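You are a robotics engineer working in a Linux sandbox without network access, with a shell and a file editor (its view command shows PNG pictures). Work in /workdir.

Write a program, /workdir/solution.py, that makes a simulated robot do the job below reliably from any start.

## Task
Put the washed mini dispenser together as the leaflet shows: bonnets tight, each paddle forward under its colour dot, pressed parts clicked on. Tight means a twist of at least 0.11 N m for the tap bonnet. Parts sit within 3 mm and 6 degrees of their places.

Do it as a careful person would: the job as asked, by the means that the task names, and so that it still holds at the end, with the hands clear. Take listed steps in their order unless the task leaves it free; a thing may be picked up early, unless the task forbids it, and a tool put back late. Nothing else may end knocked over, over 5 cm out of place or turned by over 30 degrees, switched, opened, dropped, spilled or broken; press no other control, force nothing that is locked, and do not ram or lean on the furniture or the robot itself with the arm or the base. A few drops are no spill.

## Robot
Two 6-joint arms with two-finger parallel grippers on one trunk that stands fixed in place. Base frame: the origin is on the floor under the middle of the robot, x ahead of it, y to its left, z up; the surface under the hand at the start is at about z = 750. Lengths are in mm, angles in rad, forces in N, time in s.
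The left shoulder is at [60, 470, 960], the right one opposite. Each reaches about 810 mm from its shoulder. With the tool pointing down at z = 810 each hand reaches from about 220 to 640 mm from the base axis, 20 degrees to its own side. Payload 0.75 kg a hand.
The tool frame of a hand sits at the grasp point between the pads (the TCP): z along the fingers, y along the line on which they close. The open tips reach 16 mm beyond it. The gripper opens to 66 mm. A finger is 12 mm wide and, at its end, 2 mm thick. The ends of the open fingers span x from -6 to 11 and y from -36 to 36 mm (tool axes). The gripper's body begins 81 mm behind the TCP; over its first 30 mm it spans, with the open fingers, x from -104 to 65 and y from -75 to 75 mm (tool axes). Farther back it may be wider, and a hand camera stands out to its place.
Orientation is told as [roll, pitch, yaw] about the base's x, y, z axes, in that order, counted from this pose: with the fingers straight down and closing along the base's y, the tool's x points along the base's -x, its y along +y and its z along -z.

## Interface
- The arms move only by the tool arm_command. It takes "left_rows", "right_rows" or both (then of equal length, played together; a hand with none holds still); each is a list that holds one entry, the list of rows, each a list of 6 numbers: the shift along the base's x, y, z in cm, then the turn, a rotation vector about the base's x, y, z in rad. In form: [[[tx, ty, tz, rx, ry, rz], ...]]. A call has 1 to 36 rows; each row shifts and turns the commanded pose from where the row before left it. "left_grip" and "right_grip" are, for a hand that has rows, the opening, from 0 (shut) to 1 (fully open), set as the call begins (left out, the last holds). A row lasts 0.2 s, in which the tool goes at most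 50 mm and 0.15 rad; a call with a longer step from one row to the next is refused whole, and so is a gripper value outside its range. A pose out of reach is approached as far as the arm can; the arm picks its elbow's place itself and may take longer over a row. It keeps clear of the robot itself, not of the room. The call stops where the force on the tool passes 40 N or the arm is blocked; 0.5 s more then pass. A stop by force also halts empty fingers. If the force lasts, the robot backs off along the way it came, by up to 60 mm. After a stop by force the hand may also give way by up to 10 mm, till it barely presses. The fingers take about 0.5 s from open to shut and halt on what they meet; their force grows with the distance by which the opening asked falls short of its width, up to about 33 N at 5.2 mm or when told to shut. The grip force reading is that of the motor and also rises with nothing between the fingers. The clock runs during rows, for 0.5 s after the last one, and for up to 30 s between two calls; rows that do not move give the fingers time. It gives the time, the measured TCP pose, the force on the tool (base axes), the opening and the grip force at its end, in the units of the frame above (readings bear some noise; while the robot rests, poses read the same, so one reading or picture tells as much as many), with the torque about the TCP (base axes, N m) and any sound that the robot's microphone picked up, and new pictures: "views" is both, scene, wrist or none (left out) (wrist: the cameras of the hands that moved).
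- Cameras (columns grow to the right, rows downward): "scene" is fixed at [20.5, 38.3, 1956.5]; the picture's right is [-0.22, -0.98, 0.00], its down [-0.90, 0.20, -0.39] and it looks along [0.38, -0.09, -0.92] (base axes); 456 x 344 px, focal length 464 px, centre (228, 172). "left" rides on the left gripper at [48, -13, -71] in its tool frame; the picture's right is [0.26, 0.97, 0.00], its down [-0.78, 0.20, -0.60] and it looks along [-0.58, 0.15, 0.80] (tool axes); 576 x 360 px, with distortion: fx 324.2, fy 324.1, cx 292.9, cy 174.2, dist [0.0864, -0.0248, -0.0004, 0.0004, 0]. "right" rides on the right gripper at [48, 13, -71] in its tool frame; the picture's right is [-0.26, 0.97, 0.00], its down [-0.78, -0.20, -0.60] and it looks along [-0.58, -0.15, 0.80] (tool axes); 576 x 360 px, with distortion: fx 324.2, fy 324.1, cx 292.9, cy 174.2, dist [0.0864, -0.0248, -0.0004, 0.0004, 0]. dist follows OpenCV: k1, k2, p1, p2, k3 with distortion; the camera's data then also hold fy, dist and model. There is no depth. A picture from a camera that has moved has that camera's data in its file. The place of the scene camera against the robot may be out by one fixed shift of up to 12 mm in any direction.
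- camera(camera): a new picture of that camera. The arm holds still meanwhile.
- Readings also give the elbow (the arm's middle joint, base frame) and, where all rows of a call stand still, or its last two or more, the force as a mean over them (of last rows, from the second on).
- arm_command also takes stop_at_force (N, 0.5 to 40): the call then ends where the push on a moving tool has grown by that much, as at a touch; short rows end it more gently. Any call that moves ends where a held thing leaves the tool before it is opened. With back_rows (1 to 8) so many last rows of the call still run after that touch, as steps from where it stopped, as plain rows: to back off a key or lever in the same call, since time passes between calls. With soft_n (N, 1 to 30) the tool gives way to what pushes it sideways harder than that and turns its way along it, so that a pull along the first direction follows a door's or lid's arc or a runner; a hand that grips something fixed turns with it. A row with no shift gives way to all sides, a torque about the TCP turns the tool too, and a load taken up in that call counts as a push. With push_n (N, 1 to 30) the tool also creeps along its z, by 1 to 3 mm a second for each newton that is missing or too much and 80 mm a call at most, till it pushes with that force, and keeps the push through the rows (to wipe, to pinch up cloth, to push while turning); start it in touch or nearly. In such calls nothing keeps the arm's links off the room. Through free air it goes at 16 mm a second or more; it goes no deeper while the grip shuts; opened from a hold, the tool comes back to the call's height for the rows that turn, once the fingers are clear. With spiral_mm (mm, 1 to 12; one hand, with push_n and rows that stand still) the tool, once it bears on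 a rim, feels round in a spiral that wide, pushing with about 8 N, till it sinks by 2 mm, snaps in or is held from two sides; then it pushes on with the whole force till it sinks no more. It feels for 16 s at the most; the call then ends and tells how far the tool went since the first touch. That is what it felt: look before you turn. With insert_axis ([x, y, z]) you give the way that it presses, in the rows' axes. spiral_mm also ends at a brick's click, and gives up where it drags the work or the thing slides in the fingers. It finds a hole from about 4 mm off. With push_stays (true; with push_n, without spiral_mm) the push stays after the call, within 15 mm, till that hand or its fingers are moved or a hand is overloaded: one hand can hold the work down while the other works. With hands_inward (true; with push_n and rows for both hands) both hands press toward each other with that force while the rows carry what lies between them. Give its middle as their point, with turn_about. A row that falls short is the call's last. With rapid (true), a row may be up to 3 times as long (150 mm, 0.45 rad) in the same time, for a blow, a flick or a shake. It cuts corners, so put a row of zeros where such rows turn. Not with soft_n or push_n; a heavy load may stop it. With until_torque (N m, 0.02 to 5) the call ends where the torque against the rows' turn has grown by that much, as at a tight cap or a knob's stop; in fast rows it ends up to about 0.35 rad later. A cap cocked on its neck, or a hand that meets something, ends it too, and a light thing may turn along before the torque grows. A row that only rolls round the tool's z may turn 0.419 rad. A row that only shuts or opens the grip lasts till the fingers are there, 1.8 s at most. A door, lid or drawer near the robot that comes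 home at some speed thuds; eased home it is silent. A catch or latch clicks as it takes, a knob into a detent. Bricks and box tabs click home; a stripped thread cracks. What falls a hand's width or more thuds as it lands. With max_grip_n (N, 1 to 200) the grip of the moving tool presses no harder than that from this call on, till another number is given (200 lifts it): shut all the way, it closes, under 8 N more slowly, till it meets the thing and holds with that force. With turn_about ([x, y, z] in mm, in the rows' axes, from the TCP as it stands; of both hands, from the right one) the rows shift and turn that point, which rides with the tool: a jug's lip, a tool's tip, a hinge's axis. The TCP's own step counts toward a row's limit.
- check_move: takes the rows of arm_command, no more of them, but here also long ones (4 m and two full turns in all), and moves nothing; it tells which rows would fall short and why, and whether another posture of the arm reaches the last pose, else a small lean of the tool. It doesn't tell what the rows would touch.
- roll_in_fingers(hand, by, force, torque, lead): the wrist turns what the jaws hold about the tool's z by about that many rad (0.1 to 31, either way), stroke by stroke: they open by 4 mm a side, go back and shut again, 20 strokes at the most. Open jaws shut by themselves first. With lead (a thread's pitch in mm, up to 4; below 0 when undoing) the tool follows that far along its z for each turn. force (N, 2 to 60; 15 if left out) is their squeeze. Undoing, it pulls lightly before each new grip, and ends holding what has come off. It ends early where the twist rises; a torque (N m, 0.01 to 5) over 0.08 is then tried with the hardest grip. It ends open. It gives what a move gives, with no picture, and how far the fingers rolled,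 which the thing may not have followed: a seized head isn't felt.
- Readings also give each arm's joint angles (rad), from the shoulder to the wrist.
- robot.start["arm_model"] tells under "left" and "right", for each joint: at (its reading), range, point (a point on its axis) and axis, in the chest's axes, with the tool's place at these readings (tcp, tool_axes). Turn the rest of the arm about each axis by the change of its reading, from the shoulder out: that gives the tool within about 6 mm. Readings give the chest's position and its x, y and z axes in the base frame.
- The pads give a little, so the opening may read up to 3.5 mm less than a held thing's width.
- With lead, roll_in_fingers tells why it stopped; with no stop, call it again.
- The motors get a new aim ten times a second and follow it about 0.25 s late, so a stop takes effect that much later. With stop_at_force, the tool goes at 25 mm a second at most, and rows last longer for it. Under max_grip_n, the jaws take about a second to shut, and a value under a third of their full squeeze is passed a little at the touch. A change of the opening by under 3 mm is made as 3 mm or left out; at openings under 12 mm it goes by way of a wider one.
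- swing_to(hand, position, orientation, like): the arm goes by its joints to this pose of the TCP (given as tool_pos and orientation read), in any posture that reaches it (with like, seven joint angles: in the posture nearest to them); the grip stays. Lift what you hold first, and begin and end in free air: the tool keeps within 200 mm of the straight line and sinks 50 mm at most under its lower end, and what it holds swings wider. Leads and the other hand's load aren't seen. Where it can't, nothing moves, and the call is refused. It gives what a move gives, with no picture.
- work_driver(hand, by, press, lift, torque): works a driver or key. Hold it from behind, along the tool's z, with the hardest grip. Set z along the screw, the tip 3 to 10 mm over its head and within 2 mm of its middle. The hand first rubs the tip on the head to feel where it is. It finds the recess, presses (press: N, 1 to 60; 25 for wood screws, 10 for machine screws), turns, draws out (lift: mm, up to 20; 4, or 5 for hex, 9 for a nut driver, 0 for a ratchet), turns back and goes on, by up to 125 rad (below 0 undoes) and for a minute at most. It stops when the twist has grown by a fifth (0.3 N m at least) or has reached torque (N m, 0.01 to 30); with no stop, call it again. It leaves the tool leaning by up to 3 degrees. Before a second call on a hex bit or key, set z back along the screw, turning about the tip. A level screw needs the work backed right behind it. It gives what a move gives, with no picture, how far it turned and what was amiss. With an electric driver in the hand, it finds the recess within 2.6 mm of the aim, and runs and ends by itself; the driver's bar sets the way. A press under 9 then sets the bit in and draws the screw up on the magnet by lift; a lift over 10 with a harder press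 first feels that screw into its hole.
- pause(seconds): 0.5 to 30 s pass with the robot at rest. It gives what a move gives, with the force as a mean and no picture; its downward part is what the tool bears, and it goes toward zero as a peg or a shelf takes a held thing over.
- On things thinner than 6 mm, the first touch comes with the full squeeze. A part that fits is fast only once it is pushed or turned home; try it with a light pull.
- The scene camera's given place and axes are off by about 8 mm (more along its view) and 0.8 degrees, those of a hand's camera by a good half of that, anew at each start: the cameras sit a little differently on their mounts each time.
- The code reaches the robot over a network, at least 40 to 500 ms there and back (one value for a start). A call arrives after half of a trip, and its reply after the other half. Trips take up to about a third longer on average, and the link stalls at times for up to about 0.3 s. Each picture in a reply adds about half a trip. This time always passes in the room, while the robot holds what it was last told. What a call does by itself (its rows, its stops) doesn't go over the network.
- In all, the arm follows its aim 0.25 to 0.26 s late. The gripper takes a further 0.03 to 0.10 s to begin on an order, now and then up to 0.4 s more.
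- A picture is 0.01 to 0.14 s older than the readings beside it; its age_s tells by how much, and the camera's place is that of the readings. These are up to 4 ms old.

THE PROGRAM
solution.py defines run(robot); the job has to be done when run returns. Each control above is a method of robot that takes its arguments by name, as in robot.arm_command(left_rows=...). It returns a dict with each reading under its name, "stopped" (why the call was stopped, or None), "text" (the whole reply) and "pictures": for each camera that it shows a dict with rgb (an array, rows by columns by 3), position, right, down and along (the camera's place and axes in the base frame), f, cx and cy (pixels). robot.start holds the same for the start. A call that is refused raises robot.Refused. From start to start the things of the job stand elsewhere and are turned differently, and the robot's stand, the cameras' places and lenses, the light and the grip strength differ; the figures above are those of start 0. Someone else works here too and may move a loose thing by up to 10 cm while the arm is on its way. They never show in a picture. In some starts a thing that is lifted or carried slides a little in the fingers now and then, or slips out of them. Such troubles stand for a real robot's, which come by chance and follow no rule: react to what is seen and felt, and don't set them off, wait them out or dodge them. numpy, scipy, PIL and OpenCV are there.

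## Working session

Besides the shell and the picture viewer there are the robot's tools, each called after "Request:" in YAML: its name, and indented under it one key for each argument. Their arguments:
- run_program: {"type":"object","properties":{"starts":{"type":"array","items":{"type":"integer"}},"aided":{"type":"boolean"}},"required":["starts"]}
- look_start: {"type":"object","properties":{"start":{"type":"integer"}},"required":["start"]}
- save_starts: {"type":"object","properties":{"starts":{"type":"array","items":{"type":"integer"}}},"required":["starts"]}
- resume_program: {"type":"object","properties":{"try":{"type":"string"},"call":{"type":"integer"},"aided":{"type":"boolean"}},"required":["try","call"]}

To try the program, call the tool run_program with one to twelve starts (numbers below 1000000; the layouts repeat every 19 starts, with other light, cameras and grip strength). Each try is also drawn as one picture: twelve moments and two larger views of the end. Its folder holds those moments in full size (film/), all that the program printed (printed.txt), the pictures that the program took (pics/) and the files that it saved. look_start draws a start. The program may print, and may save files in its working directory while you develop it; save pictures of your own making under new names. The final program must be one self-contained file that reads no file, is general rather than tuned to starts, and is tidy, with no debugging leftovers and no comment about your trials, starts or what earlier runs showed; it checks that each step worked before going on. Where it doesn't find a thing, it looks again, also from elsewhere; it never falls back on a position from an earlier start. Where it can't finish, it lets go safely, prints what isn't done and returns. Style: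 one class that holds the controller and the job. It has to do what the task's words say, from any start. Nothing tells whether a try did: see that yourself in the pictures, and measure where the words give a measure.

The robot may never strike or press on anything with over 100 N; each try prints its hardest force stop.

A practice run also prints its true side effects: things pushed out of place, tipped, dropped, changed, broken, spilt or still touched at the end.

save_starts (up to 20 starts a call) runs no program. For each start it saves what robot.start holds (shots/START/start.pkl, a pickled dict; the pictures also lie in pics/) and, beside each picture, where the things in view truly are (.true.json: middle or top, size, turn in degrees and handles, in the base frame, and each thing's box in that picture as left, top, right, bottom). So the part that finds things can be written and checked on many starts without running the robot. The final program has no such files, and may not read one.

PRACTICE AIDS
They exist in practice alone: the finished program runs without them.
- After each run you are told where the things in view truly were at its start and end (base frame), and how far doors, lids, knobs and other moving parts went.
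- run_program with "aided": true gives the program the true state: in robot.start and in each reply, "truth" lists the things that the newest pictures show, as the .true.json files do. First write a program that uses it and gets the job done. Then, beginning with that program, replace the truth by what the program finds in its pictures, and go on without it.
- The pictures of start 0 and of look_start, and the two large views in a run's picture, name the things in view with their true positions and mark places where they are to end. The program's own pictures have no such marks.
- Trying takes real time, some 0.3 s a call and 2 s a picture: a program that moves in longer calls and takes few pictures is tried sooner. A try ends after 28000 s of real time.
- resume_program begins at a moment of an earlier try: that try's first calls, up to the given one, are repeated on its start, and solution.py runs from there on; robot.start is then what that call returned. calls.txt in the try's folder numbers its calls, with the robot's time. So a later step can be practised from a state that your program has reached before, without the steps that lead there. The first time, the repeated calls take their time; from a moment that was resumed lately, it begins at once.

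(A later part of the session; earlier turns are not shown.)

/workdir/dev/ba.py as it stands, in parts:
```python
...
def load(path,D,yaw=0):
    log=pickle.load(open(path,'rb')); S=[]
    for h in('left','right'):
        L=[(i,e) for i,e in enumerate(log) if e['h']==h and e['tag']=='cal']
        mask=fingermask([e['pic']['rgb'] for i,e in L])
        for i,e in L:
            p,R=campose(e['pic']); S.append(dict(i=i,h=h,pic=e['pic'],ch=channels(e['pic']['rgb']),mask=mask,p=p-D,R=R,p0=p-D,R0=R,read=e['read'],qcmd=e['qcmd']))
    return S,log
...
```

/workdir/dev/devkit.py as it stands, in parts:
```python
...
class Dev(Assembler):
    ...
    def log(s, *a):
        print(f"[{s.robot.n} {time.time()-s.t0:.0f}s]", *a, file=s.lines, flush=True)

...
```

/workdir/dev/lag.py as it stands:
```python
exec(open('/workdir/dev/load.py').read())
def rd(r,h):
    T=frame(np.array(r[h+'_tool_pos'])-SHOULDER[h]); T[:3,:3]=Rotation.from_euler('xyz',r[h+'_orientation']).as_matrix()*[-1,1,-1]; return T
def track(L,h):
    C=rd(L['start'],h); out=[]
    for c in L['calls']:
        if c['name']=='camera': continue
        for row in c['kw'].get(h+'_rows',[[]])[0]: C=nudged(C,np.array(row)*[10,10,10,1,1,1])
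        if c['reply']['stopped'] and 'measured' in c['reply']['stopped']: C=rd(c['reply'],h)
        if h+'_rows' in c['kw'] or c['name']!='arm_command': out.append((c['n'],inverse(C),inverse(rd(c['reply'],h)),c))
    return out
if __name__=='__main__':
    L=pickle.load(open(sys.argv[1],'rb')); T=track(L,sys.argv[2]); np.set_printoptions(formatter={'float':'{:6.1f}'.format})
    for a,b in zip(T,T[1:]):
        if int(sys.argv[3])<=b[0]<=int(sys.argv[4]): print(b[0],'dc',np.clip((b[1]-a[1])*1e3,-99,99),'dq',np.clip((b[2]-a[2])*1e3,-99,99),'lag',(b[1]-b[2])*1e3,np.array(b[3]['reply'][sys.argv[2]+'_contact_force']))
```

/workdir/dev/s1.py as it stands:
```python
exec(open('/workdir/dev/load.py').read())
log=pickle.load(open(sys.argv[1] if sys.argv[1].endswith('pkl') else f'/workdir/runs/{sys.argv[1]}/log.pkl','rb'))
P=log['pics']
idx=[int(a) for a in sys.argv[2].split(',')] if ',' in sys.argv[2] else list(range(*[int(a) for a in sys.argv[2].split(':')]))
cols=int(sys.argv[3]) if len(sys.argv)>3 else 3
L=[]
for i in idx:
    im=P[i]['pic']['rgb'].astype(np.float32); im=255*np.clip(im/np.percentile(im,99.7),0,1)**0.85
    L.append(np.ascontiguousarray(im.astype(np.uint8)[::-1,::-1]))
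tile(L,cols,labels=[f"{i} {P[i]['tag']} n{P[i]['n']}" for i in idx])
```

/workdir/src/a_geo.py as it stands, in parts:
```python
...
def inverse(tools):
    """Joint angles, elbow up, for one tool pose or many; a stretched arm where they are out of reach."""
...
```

```bash
cd /workdir; sed -n '/CHECKPOINT surveyed/,$p' runs/012_start0/dev.txt | cut -c1-190; python3 dev/s1.py 012_start0 10:22 3
```

```text
[19 56s] CHECKPOINT surveyed 19
[19 57s] plan 9.382761765019598 [ 0.49  0.36  2.    0.06  0.68 -0.02] 8.000000000000027
[21 61s] pic 11 right plunger OK share 0.97 n 88 surprise 0.7 step [-0.16 -0.05 -0.21 -0.05 -0.11 -0.08]
[24 67s] at grasp [-0.27  0.25  0.01  0.22 -0.15  0.01]
[25 68s] width 2.6 33.0
[27 73s] pic 12 right plunger NO share 0.45 n 83 surprise 3.8 step [ 1.76 -2.07  0.04 -1.45 -0.41  0.  ]
[27 73s] take False
[28 83s] travel True
[29 84s] pic 13 right plunger OK share 0.56 n 82 surprise 3.5 step [ 1.67 -1.7   0.76 -0.98 -1.4  -1.2 ]
[29 85s] pic 13 right dispenser OK share 0.85 n 87 surprise 0.8 step [-0.28 -0.03 -0.02  0.05  0.05 -0.06]
[29 85s] seen F [-11.  -13.7  -4.2] T [-0.13  0.17  0.03] w 2.6 lag [ 5. 18. -8. -5. -5. -2.] part [ 0.62  2.54 15.16  0.22 -1.48 -0.04] 
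[30 88s] glided F [0.6 2.  2.5] T [-0.04 -0.07 -0.01] w 2.6 lag [-3. 18.  9.  3.  5. -3.] part [-1.32 -1.15  6.5  -0.43  0.51 -0.28] 
[31 89s] pic 14 right plunger OK share 0.62 n 82 surprise 0.7 step [ 0.02 -0.15  0.21  0.25  0.07  0.07]
[31 89s] pic 14 right dispenser OK share 0.90 n 52 surprise 1.1 step [ 0.1  -0.23 -0.11  0.09  0.07 -0.05]
[31 89s] seen F [0.6 2.  2.5] T [-0.04 -0.07 -0.01] w 2.6 lag [-1. 22.  1.  0. 10. -1.] part [-1.18 -1.48  6.43 -0.37  0.71 -0.33] 
[32 91s] glided F [14.1 15.5  3.7] T [-0.1   0.18  0.  ] w 2.6 lag [  3. -30.   9.  -3.  -5.  -3.] part [ 0.81  1.52 -1.   -0.18  0.04  0.02] 
[36 100s] settle 2.176937463080905
[36 100s] settled F [-4.  -3.5 -3.7] T [ 0.21 -0.13  0.  ] w 2.6 lag [ -4. -24.  -9.  -3.  -5.   3.] part [ 1.33  1.72  7.89  0.19 -0.19 -0.17] 
[36 100s] CHECKPOINT over 36
[37 103s] bear -4 F [ 1.8  3.1 -4.4] T [ 0.37 -0.23 -0.05] w 2.6 lag [ -3. -16. -22.  -4.  17.  -2.] part [ -2.46  -0.26 -12.6   -0.1    0.61  -0.01] 
[38 105s] bear -10 F [10.9 12.6  3.1] T [-0.14  0.23  0.02] w 2.6 lag [ -3. -19. -22.  -3.   7.  -0.] part [  0.21  -0.06 -14.54  -0.06   0.05   0.08] 
[39 108s] bear -18 F [13.6 13.2  7.4] T [-0.1   0.11  0.04] w 2.6 lag [  2.  -8. -16.  -3.  15.   2.] part [ -0.59  -0.12 -19.73   0.22  -0.23  -0.07] 
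[40 111s] bear -24 F [-10.1 -10.    6.8] T [ 0.07 -0.19 -0.03] w 2.6 lag [ -3.  29. -16.  -1.   6.  -0.] part [  0.62   1.82 -19.93   0.8   -0.43   0.09] 
[42 115s] relaxed F [6.4 7.4 8.9] T [-0.02 -0.12  0.02] w 2.6 lag [-1.  2. -6.  0.  4. -1.] part [  0.35   1.87 -19.95   0.94  -0.36  -0.  ] 
[46 121s] pic 16 right dispenser OK share 0.93 n 43 surprise 1.1 step [-0.37  0.58 -0.16  0.   -0.01 -0.11]
[46 121s] pic 16 right plunger OK share 0.94 n 69 surprise 3.5 step [-1.93  6.65 -6.38  0.34 -0.65 -0.55]
[46 121s] rest [  0.86  -0.85 -18.34  -0.28  -0.41  -0.05]
[46 121s] CHECKPOINT placed 46
[46 121s] plan 9.84927765795889 [0.58 0.3  2.09 0.05 0.78 0.08] 0.0
[48 129s] pic 17 right plunger OK share 0.96 n 70 surprise 0.8 step [-0.28  0.02  0.24 -0.09 -0.13 -0.08]
[48 129s] pic 17 right spring OK share 0.91 n 33 surprise 1.2 step [-0.39  0.11 -0.51 -0.14 -0.69 -0.46]
[48 129s] pic 17 right spring OK share 0.61 n 54 surprise 1.3 step [-0.65  0.51 -0.96 -0.25 -0.37 -0.28]
[48 129s] pic 17 right bonnet OK share 0.99 n 135 surprise 1.5 step [ 0.25 -0.06  0.65 -0.09  0.15 -0.05]
[52 137s] at grasp [-1.39 -2.16 -1.07 -0.33  0.44  0.09]
[53 139s] width 2.6 33.1
[55 146s] pic 18 right plunger NO share 0.38 n 80 surprise 3.9 step [ 2.4  -0.43  1.11 -2.06 -0.54 -0.09]
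[55 146s] take False
[56 155s] travel True
[57 156s] pic 19 right plunger OK share 0.58 n 78 surprise 4.0 step [ 2.51  0.22  1.02 -1.26 -1.66 -1.24]
[57 156s] pic 19 right dispenser OK share 0.91 n 100 surprise 1.3 step [ 0.03  0.42  0.27 -0.02  0.07  0.09]
[57 156s] seen F [-8.4 -8.8 -2.8] T [-0.16  0.12 -0.04] w 2.6 lag [ 6. 17. -7.  1. -5. -2.] part [ 0.2   1.97 16.42  0.25 -1.22  0.05] 
[58 161s] glided F [1.4 1.9 4.1] T [-0.11  0.11  0.  ] w 2.6 lag [-3. 18.  9.  3. -5. -3.] part [-0.05  0.3   5.99  0.31 -0.06  0.15] 
[59 162s] pic 20 right plunger NO share 0.45 n 80 surprise 0.9 step [ 0.1  -0.01 -0.04  0.06 -0.12  0.25]
[59 162s] pic 20 right dispenser OK share 0.82 n 67 surprise 1.1 step [ 0.18  0.14 -0.16  0.03  0.08  0.01]
[59 162s] seen F [1.4 1.9 4.1] T [-0.11  0.11  0.  ] w 2.6 lag [-1. 19.  9.  1. -4. -2.] part [ 0.25  0.08  6.05  0.45 -0.11  0.07] 
[60 165s] glided F [-9.9 -9.  -4.7] T [ 0.16 -0.08  0.04] w 2.6 lag [ 3. 18. -9. -3.  5.  3.] part [ 0.09 -0.87  4.39 -0.64 -0.14  0.09] 
[64 175s] settle 0.06612481750105045
[64 175s] settled F [1.7 1.5 0.5] T [ 0.14 -0.12 -0.01] w 2.6 lag [ 2. 17. -9. -3.  5.  3.] part [ 0.06 -0.02  2.51 -0.64  0.38  0.07] 
[64 175s] CHECKPOINT over 64
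[65 179s] bear -4 F [11.3 10.9  2.6] T [-0.01  0.03  0.03] w 2.6 lag [ -4. -20.   5.  -3.  -8.  -3.] part [-2.67  0.36 -5.68 -0.02  0.6   0.06] 
[66 182s] bear -10 F [11.3 12.5  2.5] T [-0.03  0.07  0.02] w 2.6 lag [ -4. -15.   4. -11.  -8.  -3.] part [-2.74  0.54 -8.99  0.23  0.41 -0.06] 
[67 190s] bear -18 F [ 8.5  8.4 12.1] T [-0.04  0.17  0.  ] w 2.6 lag [ -3.  26.  -7. -10.   4.  -0.] part [ -2.56   0.19 -18.78   0.33   0.2    0.1 ] 
[68 193s] bear -24 F [-4.8 -2.7  6.6] T [-0.2   0.22  0.03] w 2.6 lag [ -2.  29. -10. -11. -12.   4.] part [ -2.22   0.3  -18.69   0.45   0.16  -0.01] 
[70 196s] relaxed F [ 2.5  2.8 -0.5] T [ 0.2  -0.29 -0.03] w 2.6 lag [-2. -0. -1.  1. -1. -1.] part [ -2.62   0.23 -18.58   0.48   0.28   0.04] 
[74 204s] pic 22 right dispenser OK share 0.96 n 137 surprise 0.7 step [-0.13  0.43  0.19 -0.04  0.03 -0.01]
[74 204s] pic 22 right plunger OK share 0.85 n 53 surprise 3.8 step [-3.49  2.09 -1.87  0.32 -1.01 -0.7 ]
[74 204s] rest [ -0.81  -1.73 -17.39  -0.41  -0.09  -0.02]
[74 204s] CHECKPOINT placed 74
```

View /workdir/tmp/a.png

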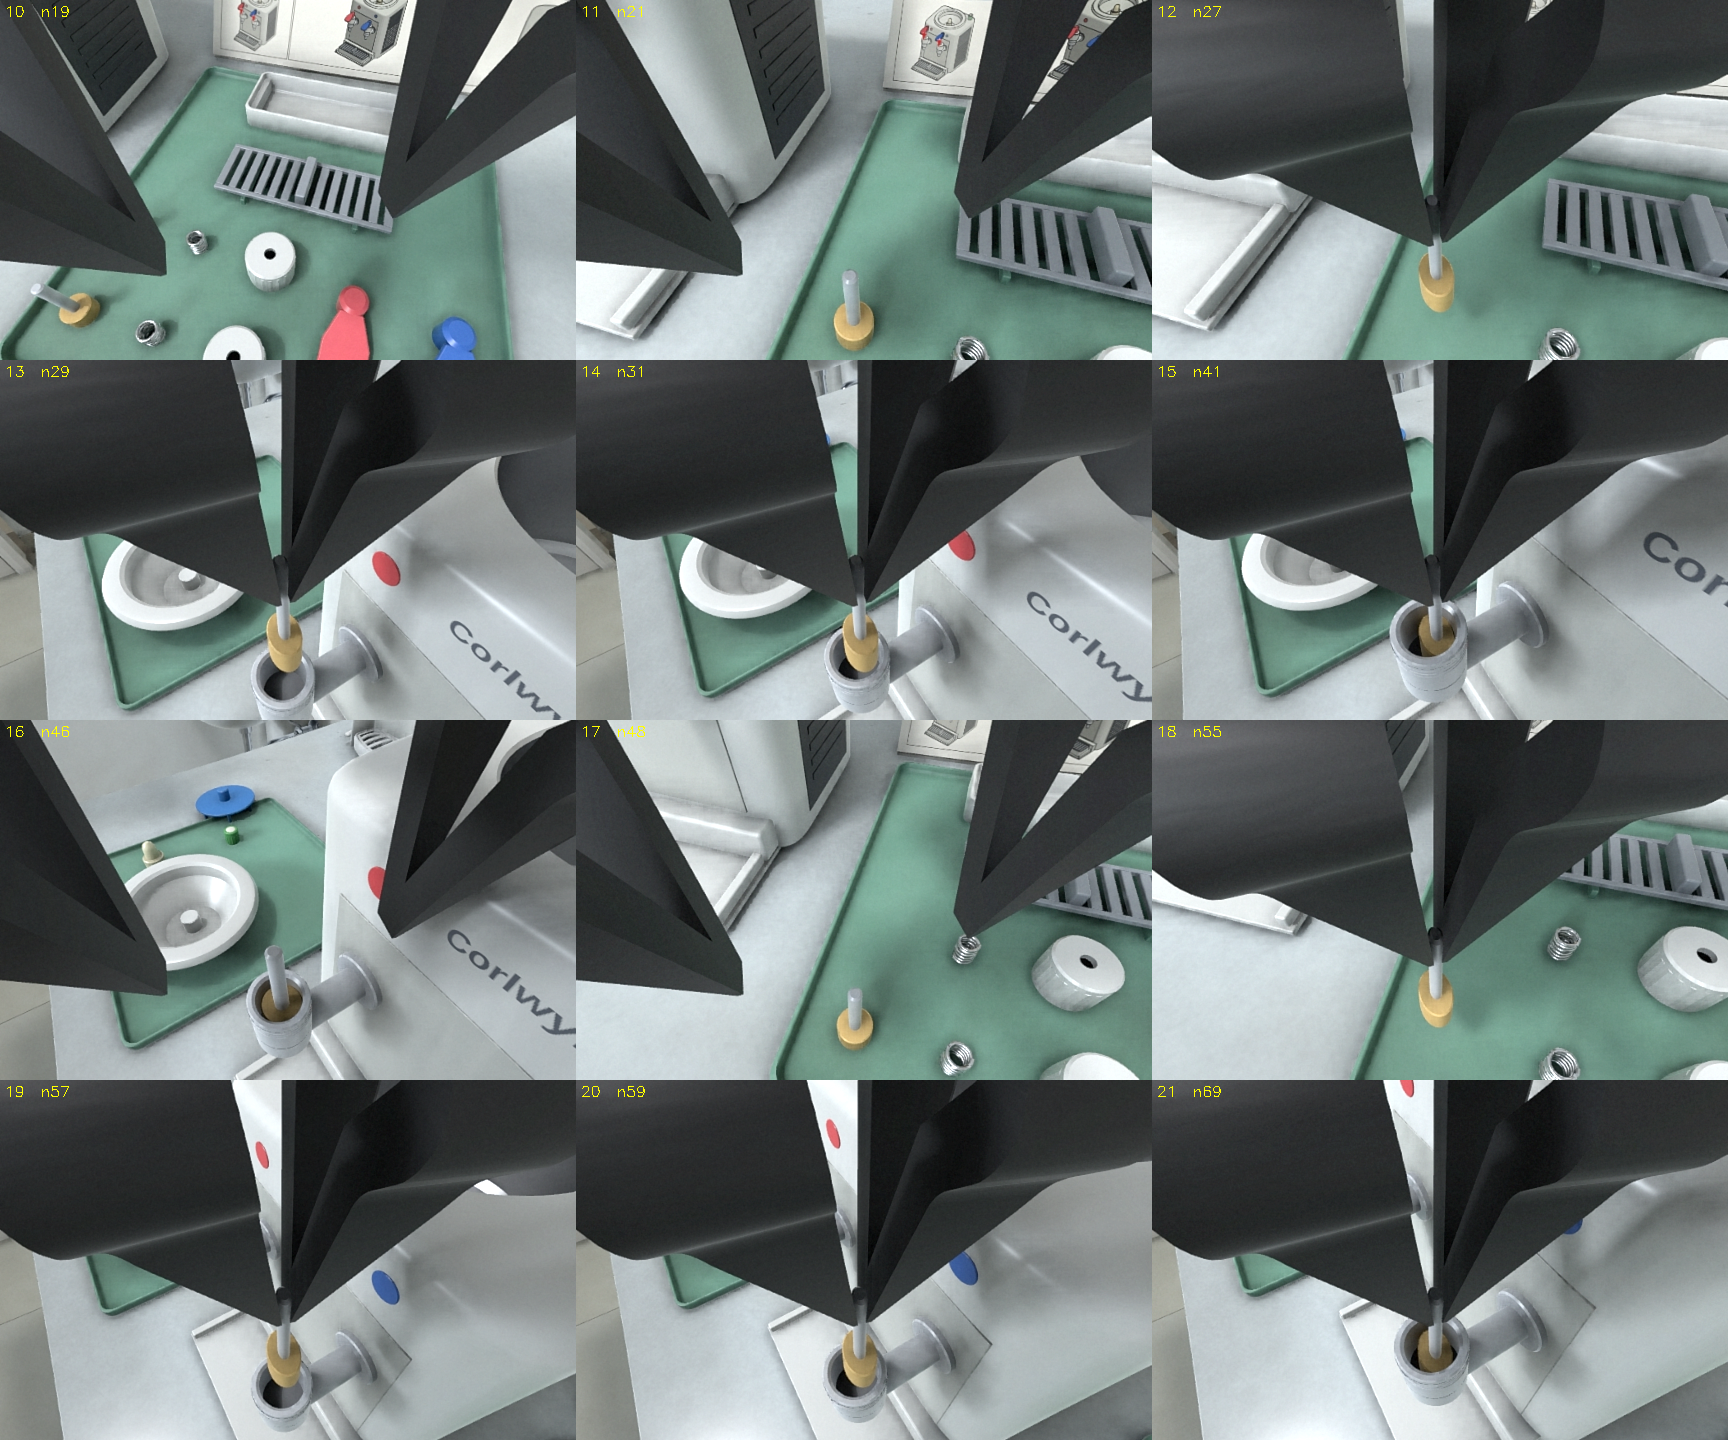

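```bash
cd /workdir; python3 dev/lag.py runs/012_start0/log.pkl right 20 74; python3 - <<'E'
import pickle
L=pickle.load(open('/workdir/runs/012_start0/log.pkl','rb'))
for c in L['calls'][28:42]:
    r=c['reply']; print(c['n'],c['name'],len(c['kw'].get('right_rows',[[]])[0]),r['t'],r['right_joint angles'] if 'right_joint angles' in r else '')
print(L['calls'][39]['reply']['text']); print(L['calls'][39]['reply'].keys())
E
```

```text
20 dc [  99.0   99.0  -87.5  -17.8  -99.0   99.0] dq [  99.0   99.0  -84.0  -18.0  -99.0   99.0] lag [   8.5   17.7  -21.5  -13.5   -2.0   17.9] [  -6.0   -3.5    1.0]
22 dc [   0.3   61.1   34.2   23.4  -75.6  -16.3] dq [   2.1   61.7   21.6   23.6  -75.3  -13.7] lag [   6.7   17.1   -9.0  -13.7   -2.3   15.2] [   2.6    0.7    3.9]
23 dc [  -7.7   43.3  -19.9  -11.7  -47.4    8.4] dq [  -5.0   45.8   -6.0   -4.6  -52.8    1.5] lag [   4.1   14.6  -22.9  -20.8    3.1   22.2] [  -6.6   -3.4    2.8]
24 dc [   9.0   -0.1   -0.0    0.7   21.0   -0.9] dq [   3.4   -0.3   -0.3   -3.4   11.6    2.5] lag [   9.7   14.8  -22.6  -16.7   12.5   18.8] [  -4.7   -3.4    1.5]
25 dc [   0.0    0.0    0.0    0.0    0.0    0.0] dq [   4.5    1.1   -1.9  -10.5    7.5   13.9] lag [   5.1   13.7  -20.7   -6.2    5.0    4.9] [  -7.1   -4.6    1.1]
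26 dc [   0.0  -99.0  -31.2   -2.9   99.0    5.4] dq [   0.2  -76.9  -26.6    1.6   99.0   -2.8] lag [   5.0  -18.9  -25.4  -10.8    9.4   13.1] [   0.5    0.2   -6.4]
28 dc [  99.0   99.0  -99.0   54.6   99.0  -99.0] dq [  99.0   99.0  -99.0   58.9   99.0  -99.0] lag [   6.8   16.2  -39.0  -15.1    7.7    6.0] [ -11.0  -13.7   -4.2]
30 dc [ -18.1   10.9   20.8   26.1   16.2   -8.3] dq [ -12.2   18.6   -6.0   20.6   18.6   -2.8] lag [   0.8    8.4  -12.2   -9.6    5.3    0.4] [   0.6    2.0    2.5]
32 dc [   6.4  -50.3   38.3   -7.7  -48.2   -8.5] dq [   2.1   -3.9   31.7   -3.3  -39.6   -7.4] lag [   5.2  -38.0   -5.6  -14.0   -3.3   -0.6] [  14.1   15.5    3.7]
33 dc [  -7.1    4.5    2.6    6.8   15.4    0.0] dq [  -0.1   -5.5   12.3    1.4    2.8   -2.2] lag [  -1.8  -28.1  -15.3   -8.5    9.3    1.6] [   7.6    8.7   -0.5]
34 dc [  -0.3   -3.1  -24.0   -0.1  -11.6    0.2] dq [  -2.2   -0.4  -34.5    0.9    6.8   -0.1] lag [   0.1  -30.8   -4.7   -9.5   -9.1    1.9] [  -4.5   -4.4   -5.4]
35 dc [   6.6   45.0   31.3    0.2   15.7    6.3] dq [   1.5    1.4   34.6    1.8   -6.8    1.3] lag [   5.2   12.8   -8.0  -11.1   13.4    6.8] [   4.0    4.3    6.3]
36 dc [  -6.2  -42.0  -28.3   -4.4   -9.7    0.4] dq [  -0.1    0.5  -34.5   -2.7   14.8    5.5] lag [  -0.8  -29.7   -1.8  -12.8  -11.1    1.7] [  -4.0   -3.5   -3.7]
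37 dc [   0.4   -6.3   79.8    6.6  -44.4  -12.3] dq [  -0.7  -14.2   93.9    7.1  -66.2   -7.8] lag [   0.2  -21.8  -15.9  -13.3   10.6   -2.9] [   1.8    3.1   -4.4]
38 dc [   0.0   -2.5    6.6   -6.0  -22.2   -1.2] dq [  -0.2    0.5    5.6   -6.4  -13.1   -3.2] lag [   0.5  -24.7  -14.9  -12.9    1.5   -0.9] [  10.9   12.6    3.1]
39 dc [   6.0   -1.6   47.5    0.0  -27.9    4.2] dq [   1.2  -13.6   42.0   -0.4  -35.5    1.2] lag [   5.3  -12.7   -9.3  -12.4    9.1    2.1] [  13.6   13.2    7.4]
40 dc [  -6.0   35.2    3.4    6.3  -20.7   -7.4] dq [  -1.3   -1.2    3.7    4.8  -12.0   -4.9] lag [   0.6   23.7   -9.6  -11.0    0.4   -0.4] [ -10.1  -10.0    6.8]
42 dc [   0.3  -29.0   14.8    3.9   -5.9   -0.2] dq [  -0.8   -2.3    4.5    2.6   -3.2    0.6] lag [   1.6   -2.9    0.8   -9.6   -2.3   -1.1] [   6.4    7.4    8.9]
43 dc [   0.0    0.0    0.0    0.0    0.0    0.0] dq [   0.2    1.7   21.1    0.1  -10.8    0.2] lag [   1.5   -4.6  -20.3   -9.7    8.5   -1.3] [  -0.1    0.6   -0.1]
44 dc [  -3.7   20.8  -99.0   -3.2   99.0   11.9] dq [  -3.8    9.0  -99.0   -2.0   99.0    3.2] lag [   1.6    7.1  -25.4  -11.0    4.8    7.5] [  -9.4   -9.7   -2.9]
45 dc [   0.0    0.0    0.0    0.0    0.0    0.0] dq [  -0.2    0.3   -0.2   -0.1   -0.5    2.7] lag [   1.8    6.8  -25.2  -10.8    5.3    4.8] [  -3.9   -3.6   -0.3]
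47 dc [ -99.0  -99.0   99.0  -94.5  -99.0   99.0] dq [ -99.0  -99.0   99.0  -99.0  -99.0   99.0] lag [   2.2   23.7  -10.8   -6.1   -1.3    5.6] [   1.7    1.9    4.0]
49 dc [ -10.5   96.2   17.0   16.0  -99.0  -20.6] dq [  -6.3   99.0   18.2   14.0  -99.0  -22.1] lag [  -2.0   19.6  -12.0   -4.1   -3.4    7.0] [  -2.2   -0.5    2.3]
50 dc [  -4.2   38.1   10.3    2.5  -55.5    0.8] dq [  -7.2   37.0   11.0    7.7  -61.3   -7.6] lag [   1.0   20.7  -12.7   -9.3    2.4   15.4] [   0.5    1.4    4.1]
51 dc [   7.2    0.9    0.6   -6.4   12.6    6.7] dq [   4.6    0.8    2.5   -8.7    5.0   12.9] lag [   3.6   20.8  -14.7   -7.0   10.1    9.3] [   2.3    1.3    2.0]
52 dc [  -0.0    0.7  -21.2    7.1  -11.3   -6.6] dq [   0.9   -0.4   -6.4    5.5   -4.7   -2.2] lag [   2.7   21.9  -29.5   -5.5    3.5    4.8] [  -5.7   -4.0    1.1]
53 dc [   0.0    0.0    0.0    0.0    0.0    0.0] dq [  -1.3    1.0   -3.1    8.3    0.5   -5.2] lag [   3.9   20.8  -26.4  -13.9    3.0   10.0] [  -5.7   -3.6    2.6]
54 dc [  -0.0  -99.0  -33.0    2.4   99.0    0.8] dq [   3.3  -80.1  -37.2   -4.2   99.0   10.9] lag [   0.6  -13.2  -22.2   -7.3    4.3    0.0] [   0.0   -0.8   -6.0]
56 dc [  99.0   99.0  -99.0   15.9   99.0  -99.0] dq [  99.0   99.0  -99.0   19.7   99.0  -99.0] lag [   7.7    7.5  -13.8  -11.1  -12.8    0.4] [  -8.4   -8.8   -2.8]
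58 dc [ -16.8   14.8   21.6   13.1   -0.2   -8.6] dq [ -11.8   11.6   16.0   15.9  -13.4  -13.1] lag [   2.7   10.7   -8.3  -13.8    0.3    5.0] [   1.4    1.9    4.1]
60 dc [   6.7    5.9  -18.6   -8.8   10.0    8.5] dq [   4.7    8.6   -9.6  -13.0   11.2    6.0] lag [   4.7    8.0  -17.2   -9.6   -0.9    7.5] [  -9.9   -9.0   -4.7]
61 dc [  -7.4    4.4    0.3   11.6  -12.8    0.3] dq [  -2.8    8.6   -8.1   12.1   -1.1    6.0] lag [   0.0    3.8   -8.8  -10.1  -12.6    1.8] [  -9.7   -7.3   -2.3]
62 dc [  -0.9   -0.1    0.0   -8.3   17.9   -9.9] dq [  -1.6   -0.1    0.2   -6.9    7.3   -7.8] lag [   0.7    3.8   -9.0  -11.6   -2.1   -0.2] [  -7.0   -6.8   -2.3]
63 dc [   6.9   -0.0    0.1    8.7  -11.0    0.2] dq [   1.1    1.7   -1.8    6.1   -6.3   -3.6] lag [   6.5    2.1   -7.1   -8.9   -6.8    3.6] [  -2.2   -2.6    0.3]
64 dc [   0.0    0.1   -0.3   -7.3   17.4    6.7] dq [   2.0   -1.0    1.7   -6.0    5.6    4.6] lag [   4.6    3.3   -9.1  -10.2    5.0    5.7] [   1.7    1.5    0.5]
65 dc [  -6.7  -47.5   59.0   10.1  -51.3   -8.0] dq [  -1.3  -10.7   45.4   10.6  -38.7   -3.0] lag [  -0.8  -33.5    4.6  -10.7   -7.7    0.8] [  11.3   10.9    2.6]
66 dc [   0.1   -0.3   18.3   -6.2  -19.5    0.0] dq [  -0.2   -4.7   18.6    1.0  -19.4    1.0] lag [  -0.5  -29.1    4.3  -17.9   -7.7   -0.2] [  11.3   12.5    2.5]
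67 dc [   0.0   38.7   24.7    0.1  -26.0   -1.4] dq [  -0.2   -0.8   34.0   -1.0  -37.0   -4.5] lag [  -0.3   10.4   -4.9  -16.8    3.3    2.9] [   8.5    8.4   12.1]
68 dc [   0.1    2.5   -1.8   -0.2  -18.7    5.5] dq [  -0.9   -0.6    0.7    1.1   -1.9    0.9] lag [   0.6   13.5   -7.5  -18.1  -13.5    7.6] [  -4.8   -2.7    6.6]
70 dc [  -0.1  -29.0    7.6   12.9   13.5   -6.1] dq [  -0.4   -0.3    0.3    1.6    1.1   -1.5] lag [   0.9  -15.2   -0.2   -6.8   -1.1    3.0] [   2.5    2.8   -0.5]
71 dc [   0.0    0.0    0.0    0.0    0.0    0.0] dq [  -1.8    0.3    4.4    5.8    1.2   -1.4] lag [   2.8  -15.6   -4.6  -12.6   -2.3    4.4] [   7.8    7.4    2.3]
72 dc [  -4.3  -19.9  -99.0    0.0   99.0    6.6] dq [  -2.1   -3.1  -99.0   -0.8   99.0    9.0] lag [   0.6  -32.3  -16.0  -11.7    3.4    1.9] [  -0.9   -0.6   -5.0]
73 dc [   0.0    0.0    0.0    0.0    0.0    0.0] dq [  -0.8    0.4   -4.4   -1.0    5.7   -0.2] lag [   1.3  -32.8  -11.6  -10.7   -2.3    2.1] [   6.2    5.5   -1.7]Traceback (most recent call last):
  File "<stdin>", line 4, in <module>
KeyError: 't'
```

```bash
cd /workdir; cat > dev/k5.py <<'E'
exec(open('/workdir/dev/lag.py').read().split("if __name__")[0])
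L=pickle.load(open(sys.argv[1],'rb')); np.set_printoptions(formatter={'float':'{:7.1f}'.format})
print(L['calls'][39]['reply']['text']); print(L['calls'][39]['reply'].keys())
for c in L['calls'][int(sys.argv[2]):int(sys.argv[3])]:
    r=c['reply']; k=[k for k in r if 'right_joint' in k]
    if not k: print(c['n'],c['name'],list(r)); continue
    q=np.delete(r[k[0]],2); print(c['n'],c['name'][:6],len(c['kw'].get('right_rows',[[]])[0]),r.get('time_s',r.get('time')),q*1e3,(inverse(rd(r,'right'))-q)*1e3,np.array(r['right_tool_pos']))
E
python3 dev/k5.py runs/012_start0/log.pkl 21 46
```

```text
t: 91.1
left_tool_pos: [296.7, 453.1, 1094.3]
left_orientation: [-0.019, -0.208, 0.0]
left_contact_force: [0.4, 0.3, 0.3]
left_mean force: [0.89, -0.12, -0.04]
left_torque: [-0.01, 0.02, 0.04]
left_gripper_width: 66.0
left_grip_force: 0.1
left_joint angles: [0.068, -0.532, 0.0, 1.965, 0.005, 1.501, 0.065]
left_elbow: [-41.1, 477.0, 1248.9]
right_tool_pos: [415.1, -46.1, 955.9]
right_orientation: [0.084, -0.124, 1.248]
right_contact_force: [-10.1, -10.0, 6.8]
right_mean force: [-10.18, -10.57, 6.07]
right_torque: [0.07, -0.19, -0.03]
right_gripper_width: 2.6
right_grip_force: 33.2
right_joint angles: [0.827, 0.689, 0.0, 0.881, 0.127, 1.494, -0.431]
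right_elbow: [219.9, -295.8, 1152.9]
right joints allow a turn about the tool's z of: [3.491, -2.618]
chest position: [-0.0, -0.0, 960.1]
chest axes: [[1.0, 0.0, 0.0001], [0.0, 1.0, 0.0], [-0.0001, 0.0, 1.0]]
dict_keys(['stopped', 'text', 't', 'left_tool_pos', 'left_orientation', 'left_contact_force', 'left_mean force', 'left_torque', 'left_gripper_width', 'left_grip_force', 'left_joint angles', 'left_elbow', 'right_tool_pos', 'right_orientation', 'right_contact_force', 'right_mean force', 'right_torque', 'right_gripper_width', 'right_grip_force', 'right_joint angles', 'right_elbow', "right joints allow a turn about the tool's z of", 'chest position', 'chest axes', 'truth'])
22 arm_co 10 None [  490.0   314.0  1998.0    63.0   723.0   -17.0] [    0.6    -1.1     1.7    -1.2    -0.3     0.1] [  401.9  -278.1   825.6]
23 arm_co 10 None [  485.0   361.0  1991.0    58.0   670.0   -16.0] [    0.6    -2.4     2.8    -0.9    -0.1     0.6] [  409.0  -277.8   810.1]
24 arm_co 5 None [  489.0   361.0  1991.0    52.0   682.0   -14.0] [    0.0    -2.6     2.5     1.8    -0.5     1.1] [  406.6  -277.9   810.0]
25 arm_co 1 None [  494.0   361.0  1990.0    44.0   689.0     0.0] [   -0.5    -1.5     1.6    -0.7     0.0     1.0] [  405.5  -277.9   809.8]
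26 arm_co 11 None [  494.0   284.0  1963.0    45.0   796.0    -5.0] [   -0.3    -1.5     2.0    -0.1    -0.4     3.2] [  404.7  -277.2   844.6]
27 camera ['stopped', 'text', 'taken', 'truth']
28 arm_co 27 None [  840.0   710.0   728.0   103.0  1625.0  -410.0] [   -0.3    -4.8     7.0     0.8    -2.8    -0.4] [  414.0   -44.3   990.3]
29 camera ['stopped', 'text', 'taken', 'truth']
30 arm_co 10 None [  827.0   724.0   730.0   124.0  1641.0  -415.0] [    0.5    -0.1    -1.0     0.5    -0.2     1.8] [  414.6   -47.6   982.1]
31 camera ['stopped', 'text', 'taken', 'truth']
32 arm_co 9 None [  829.0   721.0   761.0   120.0  1599.0  -422.0] [    0.6    -1.0    -0.3     1.2     2.2     1.4] [  415.9   -45.4   974.8]
33 arm_co 5 None [  829.0   717.0   771.0   122.0  1604.0  -424.0] [    0.4    -2.5     2.0     0.6    -0.0     1.2] [  413.9   -47.3   974.0]
34 arm_co 6 None [  827.0   717.0   735.0   124.0  1611.0  -424.0] [    0.2    -2.9     3.5    -0.6    -0.2     1.1] [  417.7   -44.7   984.9]
35 arm_co 6 None [  829.0   716.0   773.0   126.0  1604.0  -422.0] [   -0.3    -0.5     0.1    -0.8    -0.0     0.4] [  413.8   -47.2   973.5]
36 arm_co 6 None [  829.0   717.0   740.0   122.0  1618.0  -417.0] [   -0.4    -1.0    -1.4     0.6     0.8     0.9] [  416.2   -45.5   983.7]
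37 arm_co 13 None [  827.0   705.0   827.0   129.0  1555.0  -424.0] [    0.9    -3.2     5.5     0.6    -2.4     0.2] [  413.1   -47.3   963.3]
38 arm_co 5 None [  827.0   705.0   836.0   122.0  1539.0  -428.0] [    0.7    -2.7     2.1     1.2     0.6     1.0] [  415.2   -47.1   961.3]
39 arm_co 11 None [  829.0   691.0   876.0   122.0  1506.0  -428.0] [   -0.1    -2.3     4.1     0.8    -1.9     2.2] [  414.1   -47.5   956.1]
40 arm_co 13 None [  827.0   689.0   881.0   127.0  1494.0  -431.0] [    0.6    -1.5     2.7     0.6    -1.9     0.3] [  415.1   -46.1   955.9]
41 camera ['stopped', 'text', 'taken', 'truth']
42 arm_co 5 None [  827.0   688.0   883.0   129.0  1492.0  -431.0] [   -0.2    -2.9     5.2     1.2    -3.2     0.9] [  414.9   -46.2   955.9]
43 arm_co 1 None [  827.0   688.0   908.0   129.0  1477.0  -431.0] [   -0.0    -1.2     1.3     1.3     1.0     1.0] [  413.4   -47.7   948.5]
44 arm_co 14 None [  824.0   696.0   794.0   127.0  1606.0  -428.0] [   -0.8    -0.2    -1.0     1.3     2.0     1.2] [  412.6   -52.1   978.2]
45 arm_co 1 None [  824.0   696.0   792.0   127.0  1606.0  -424.0] [   -1.1     0.1     0.8     1.2     1.5    -0.1] [  412.8   -52.1   978.1]
46 camera ['stopped', 'text', 'taken', 'truth']
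```

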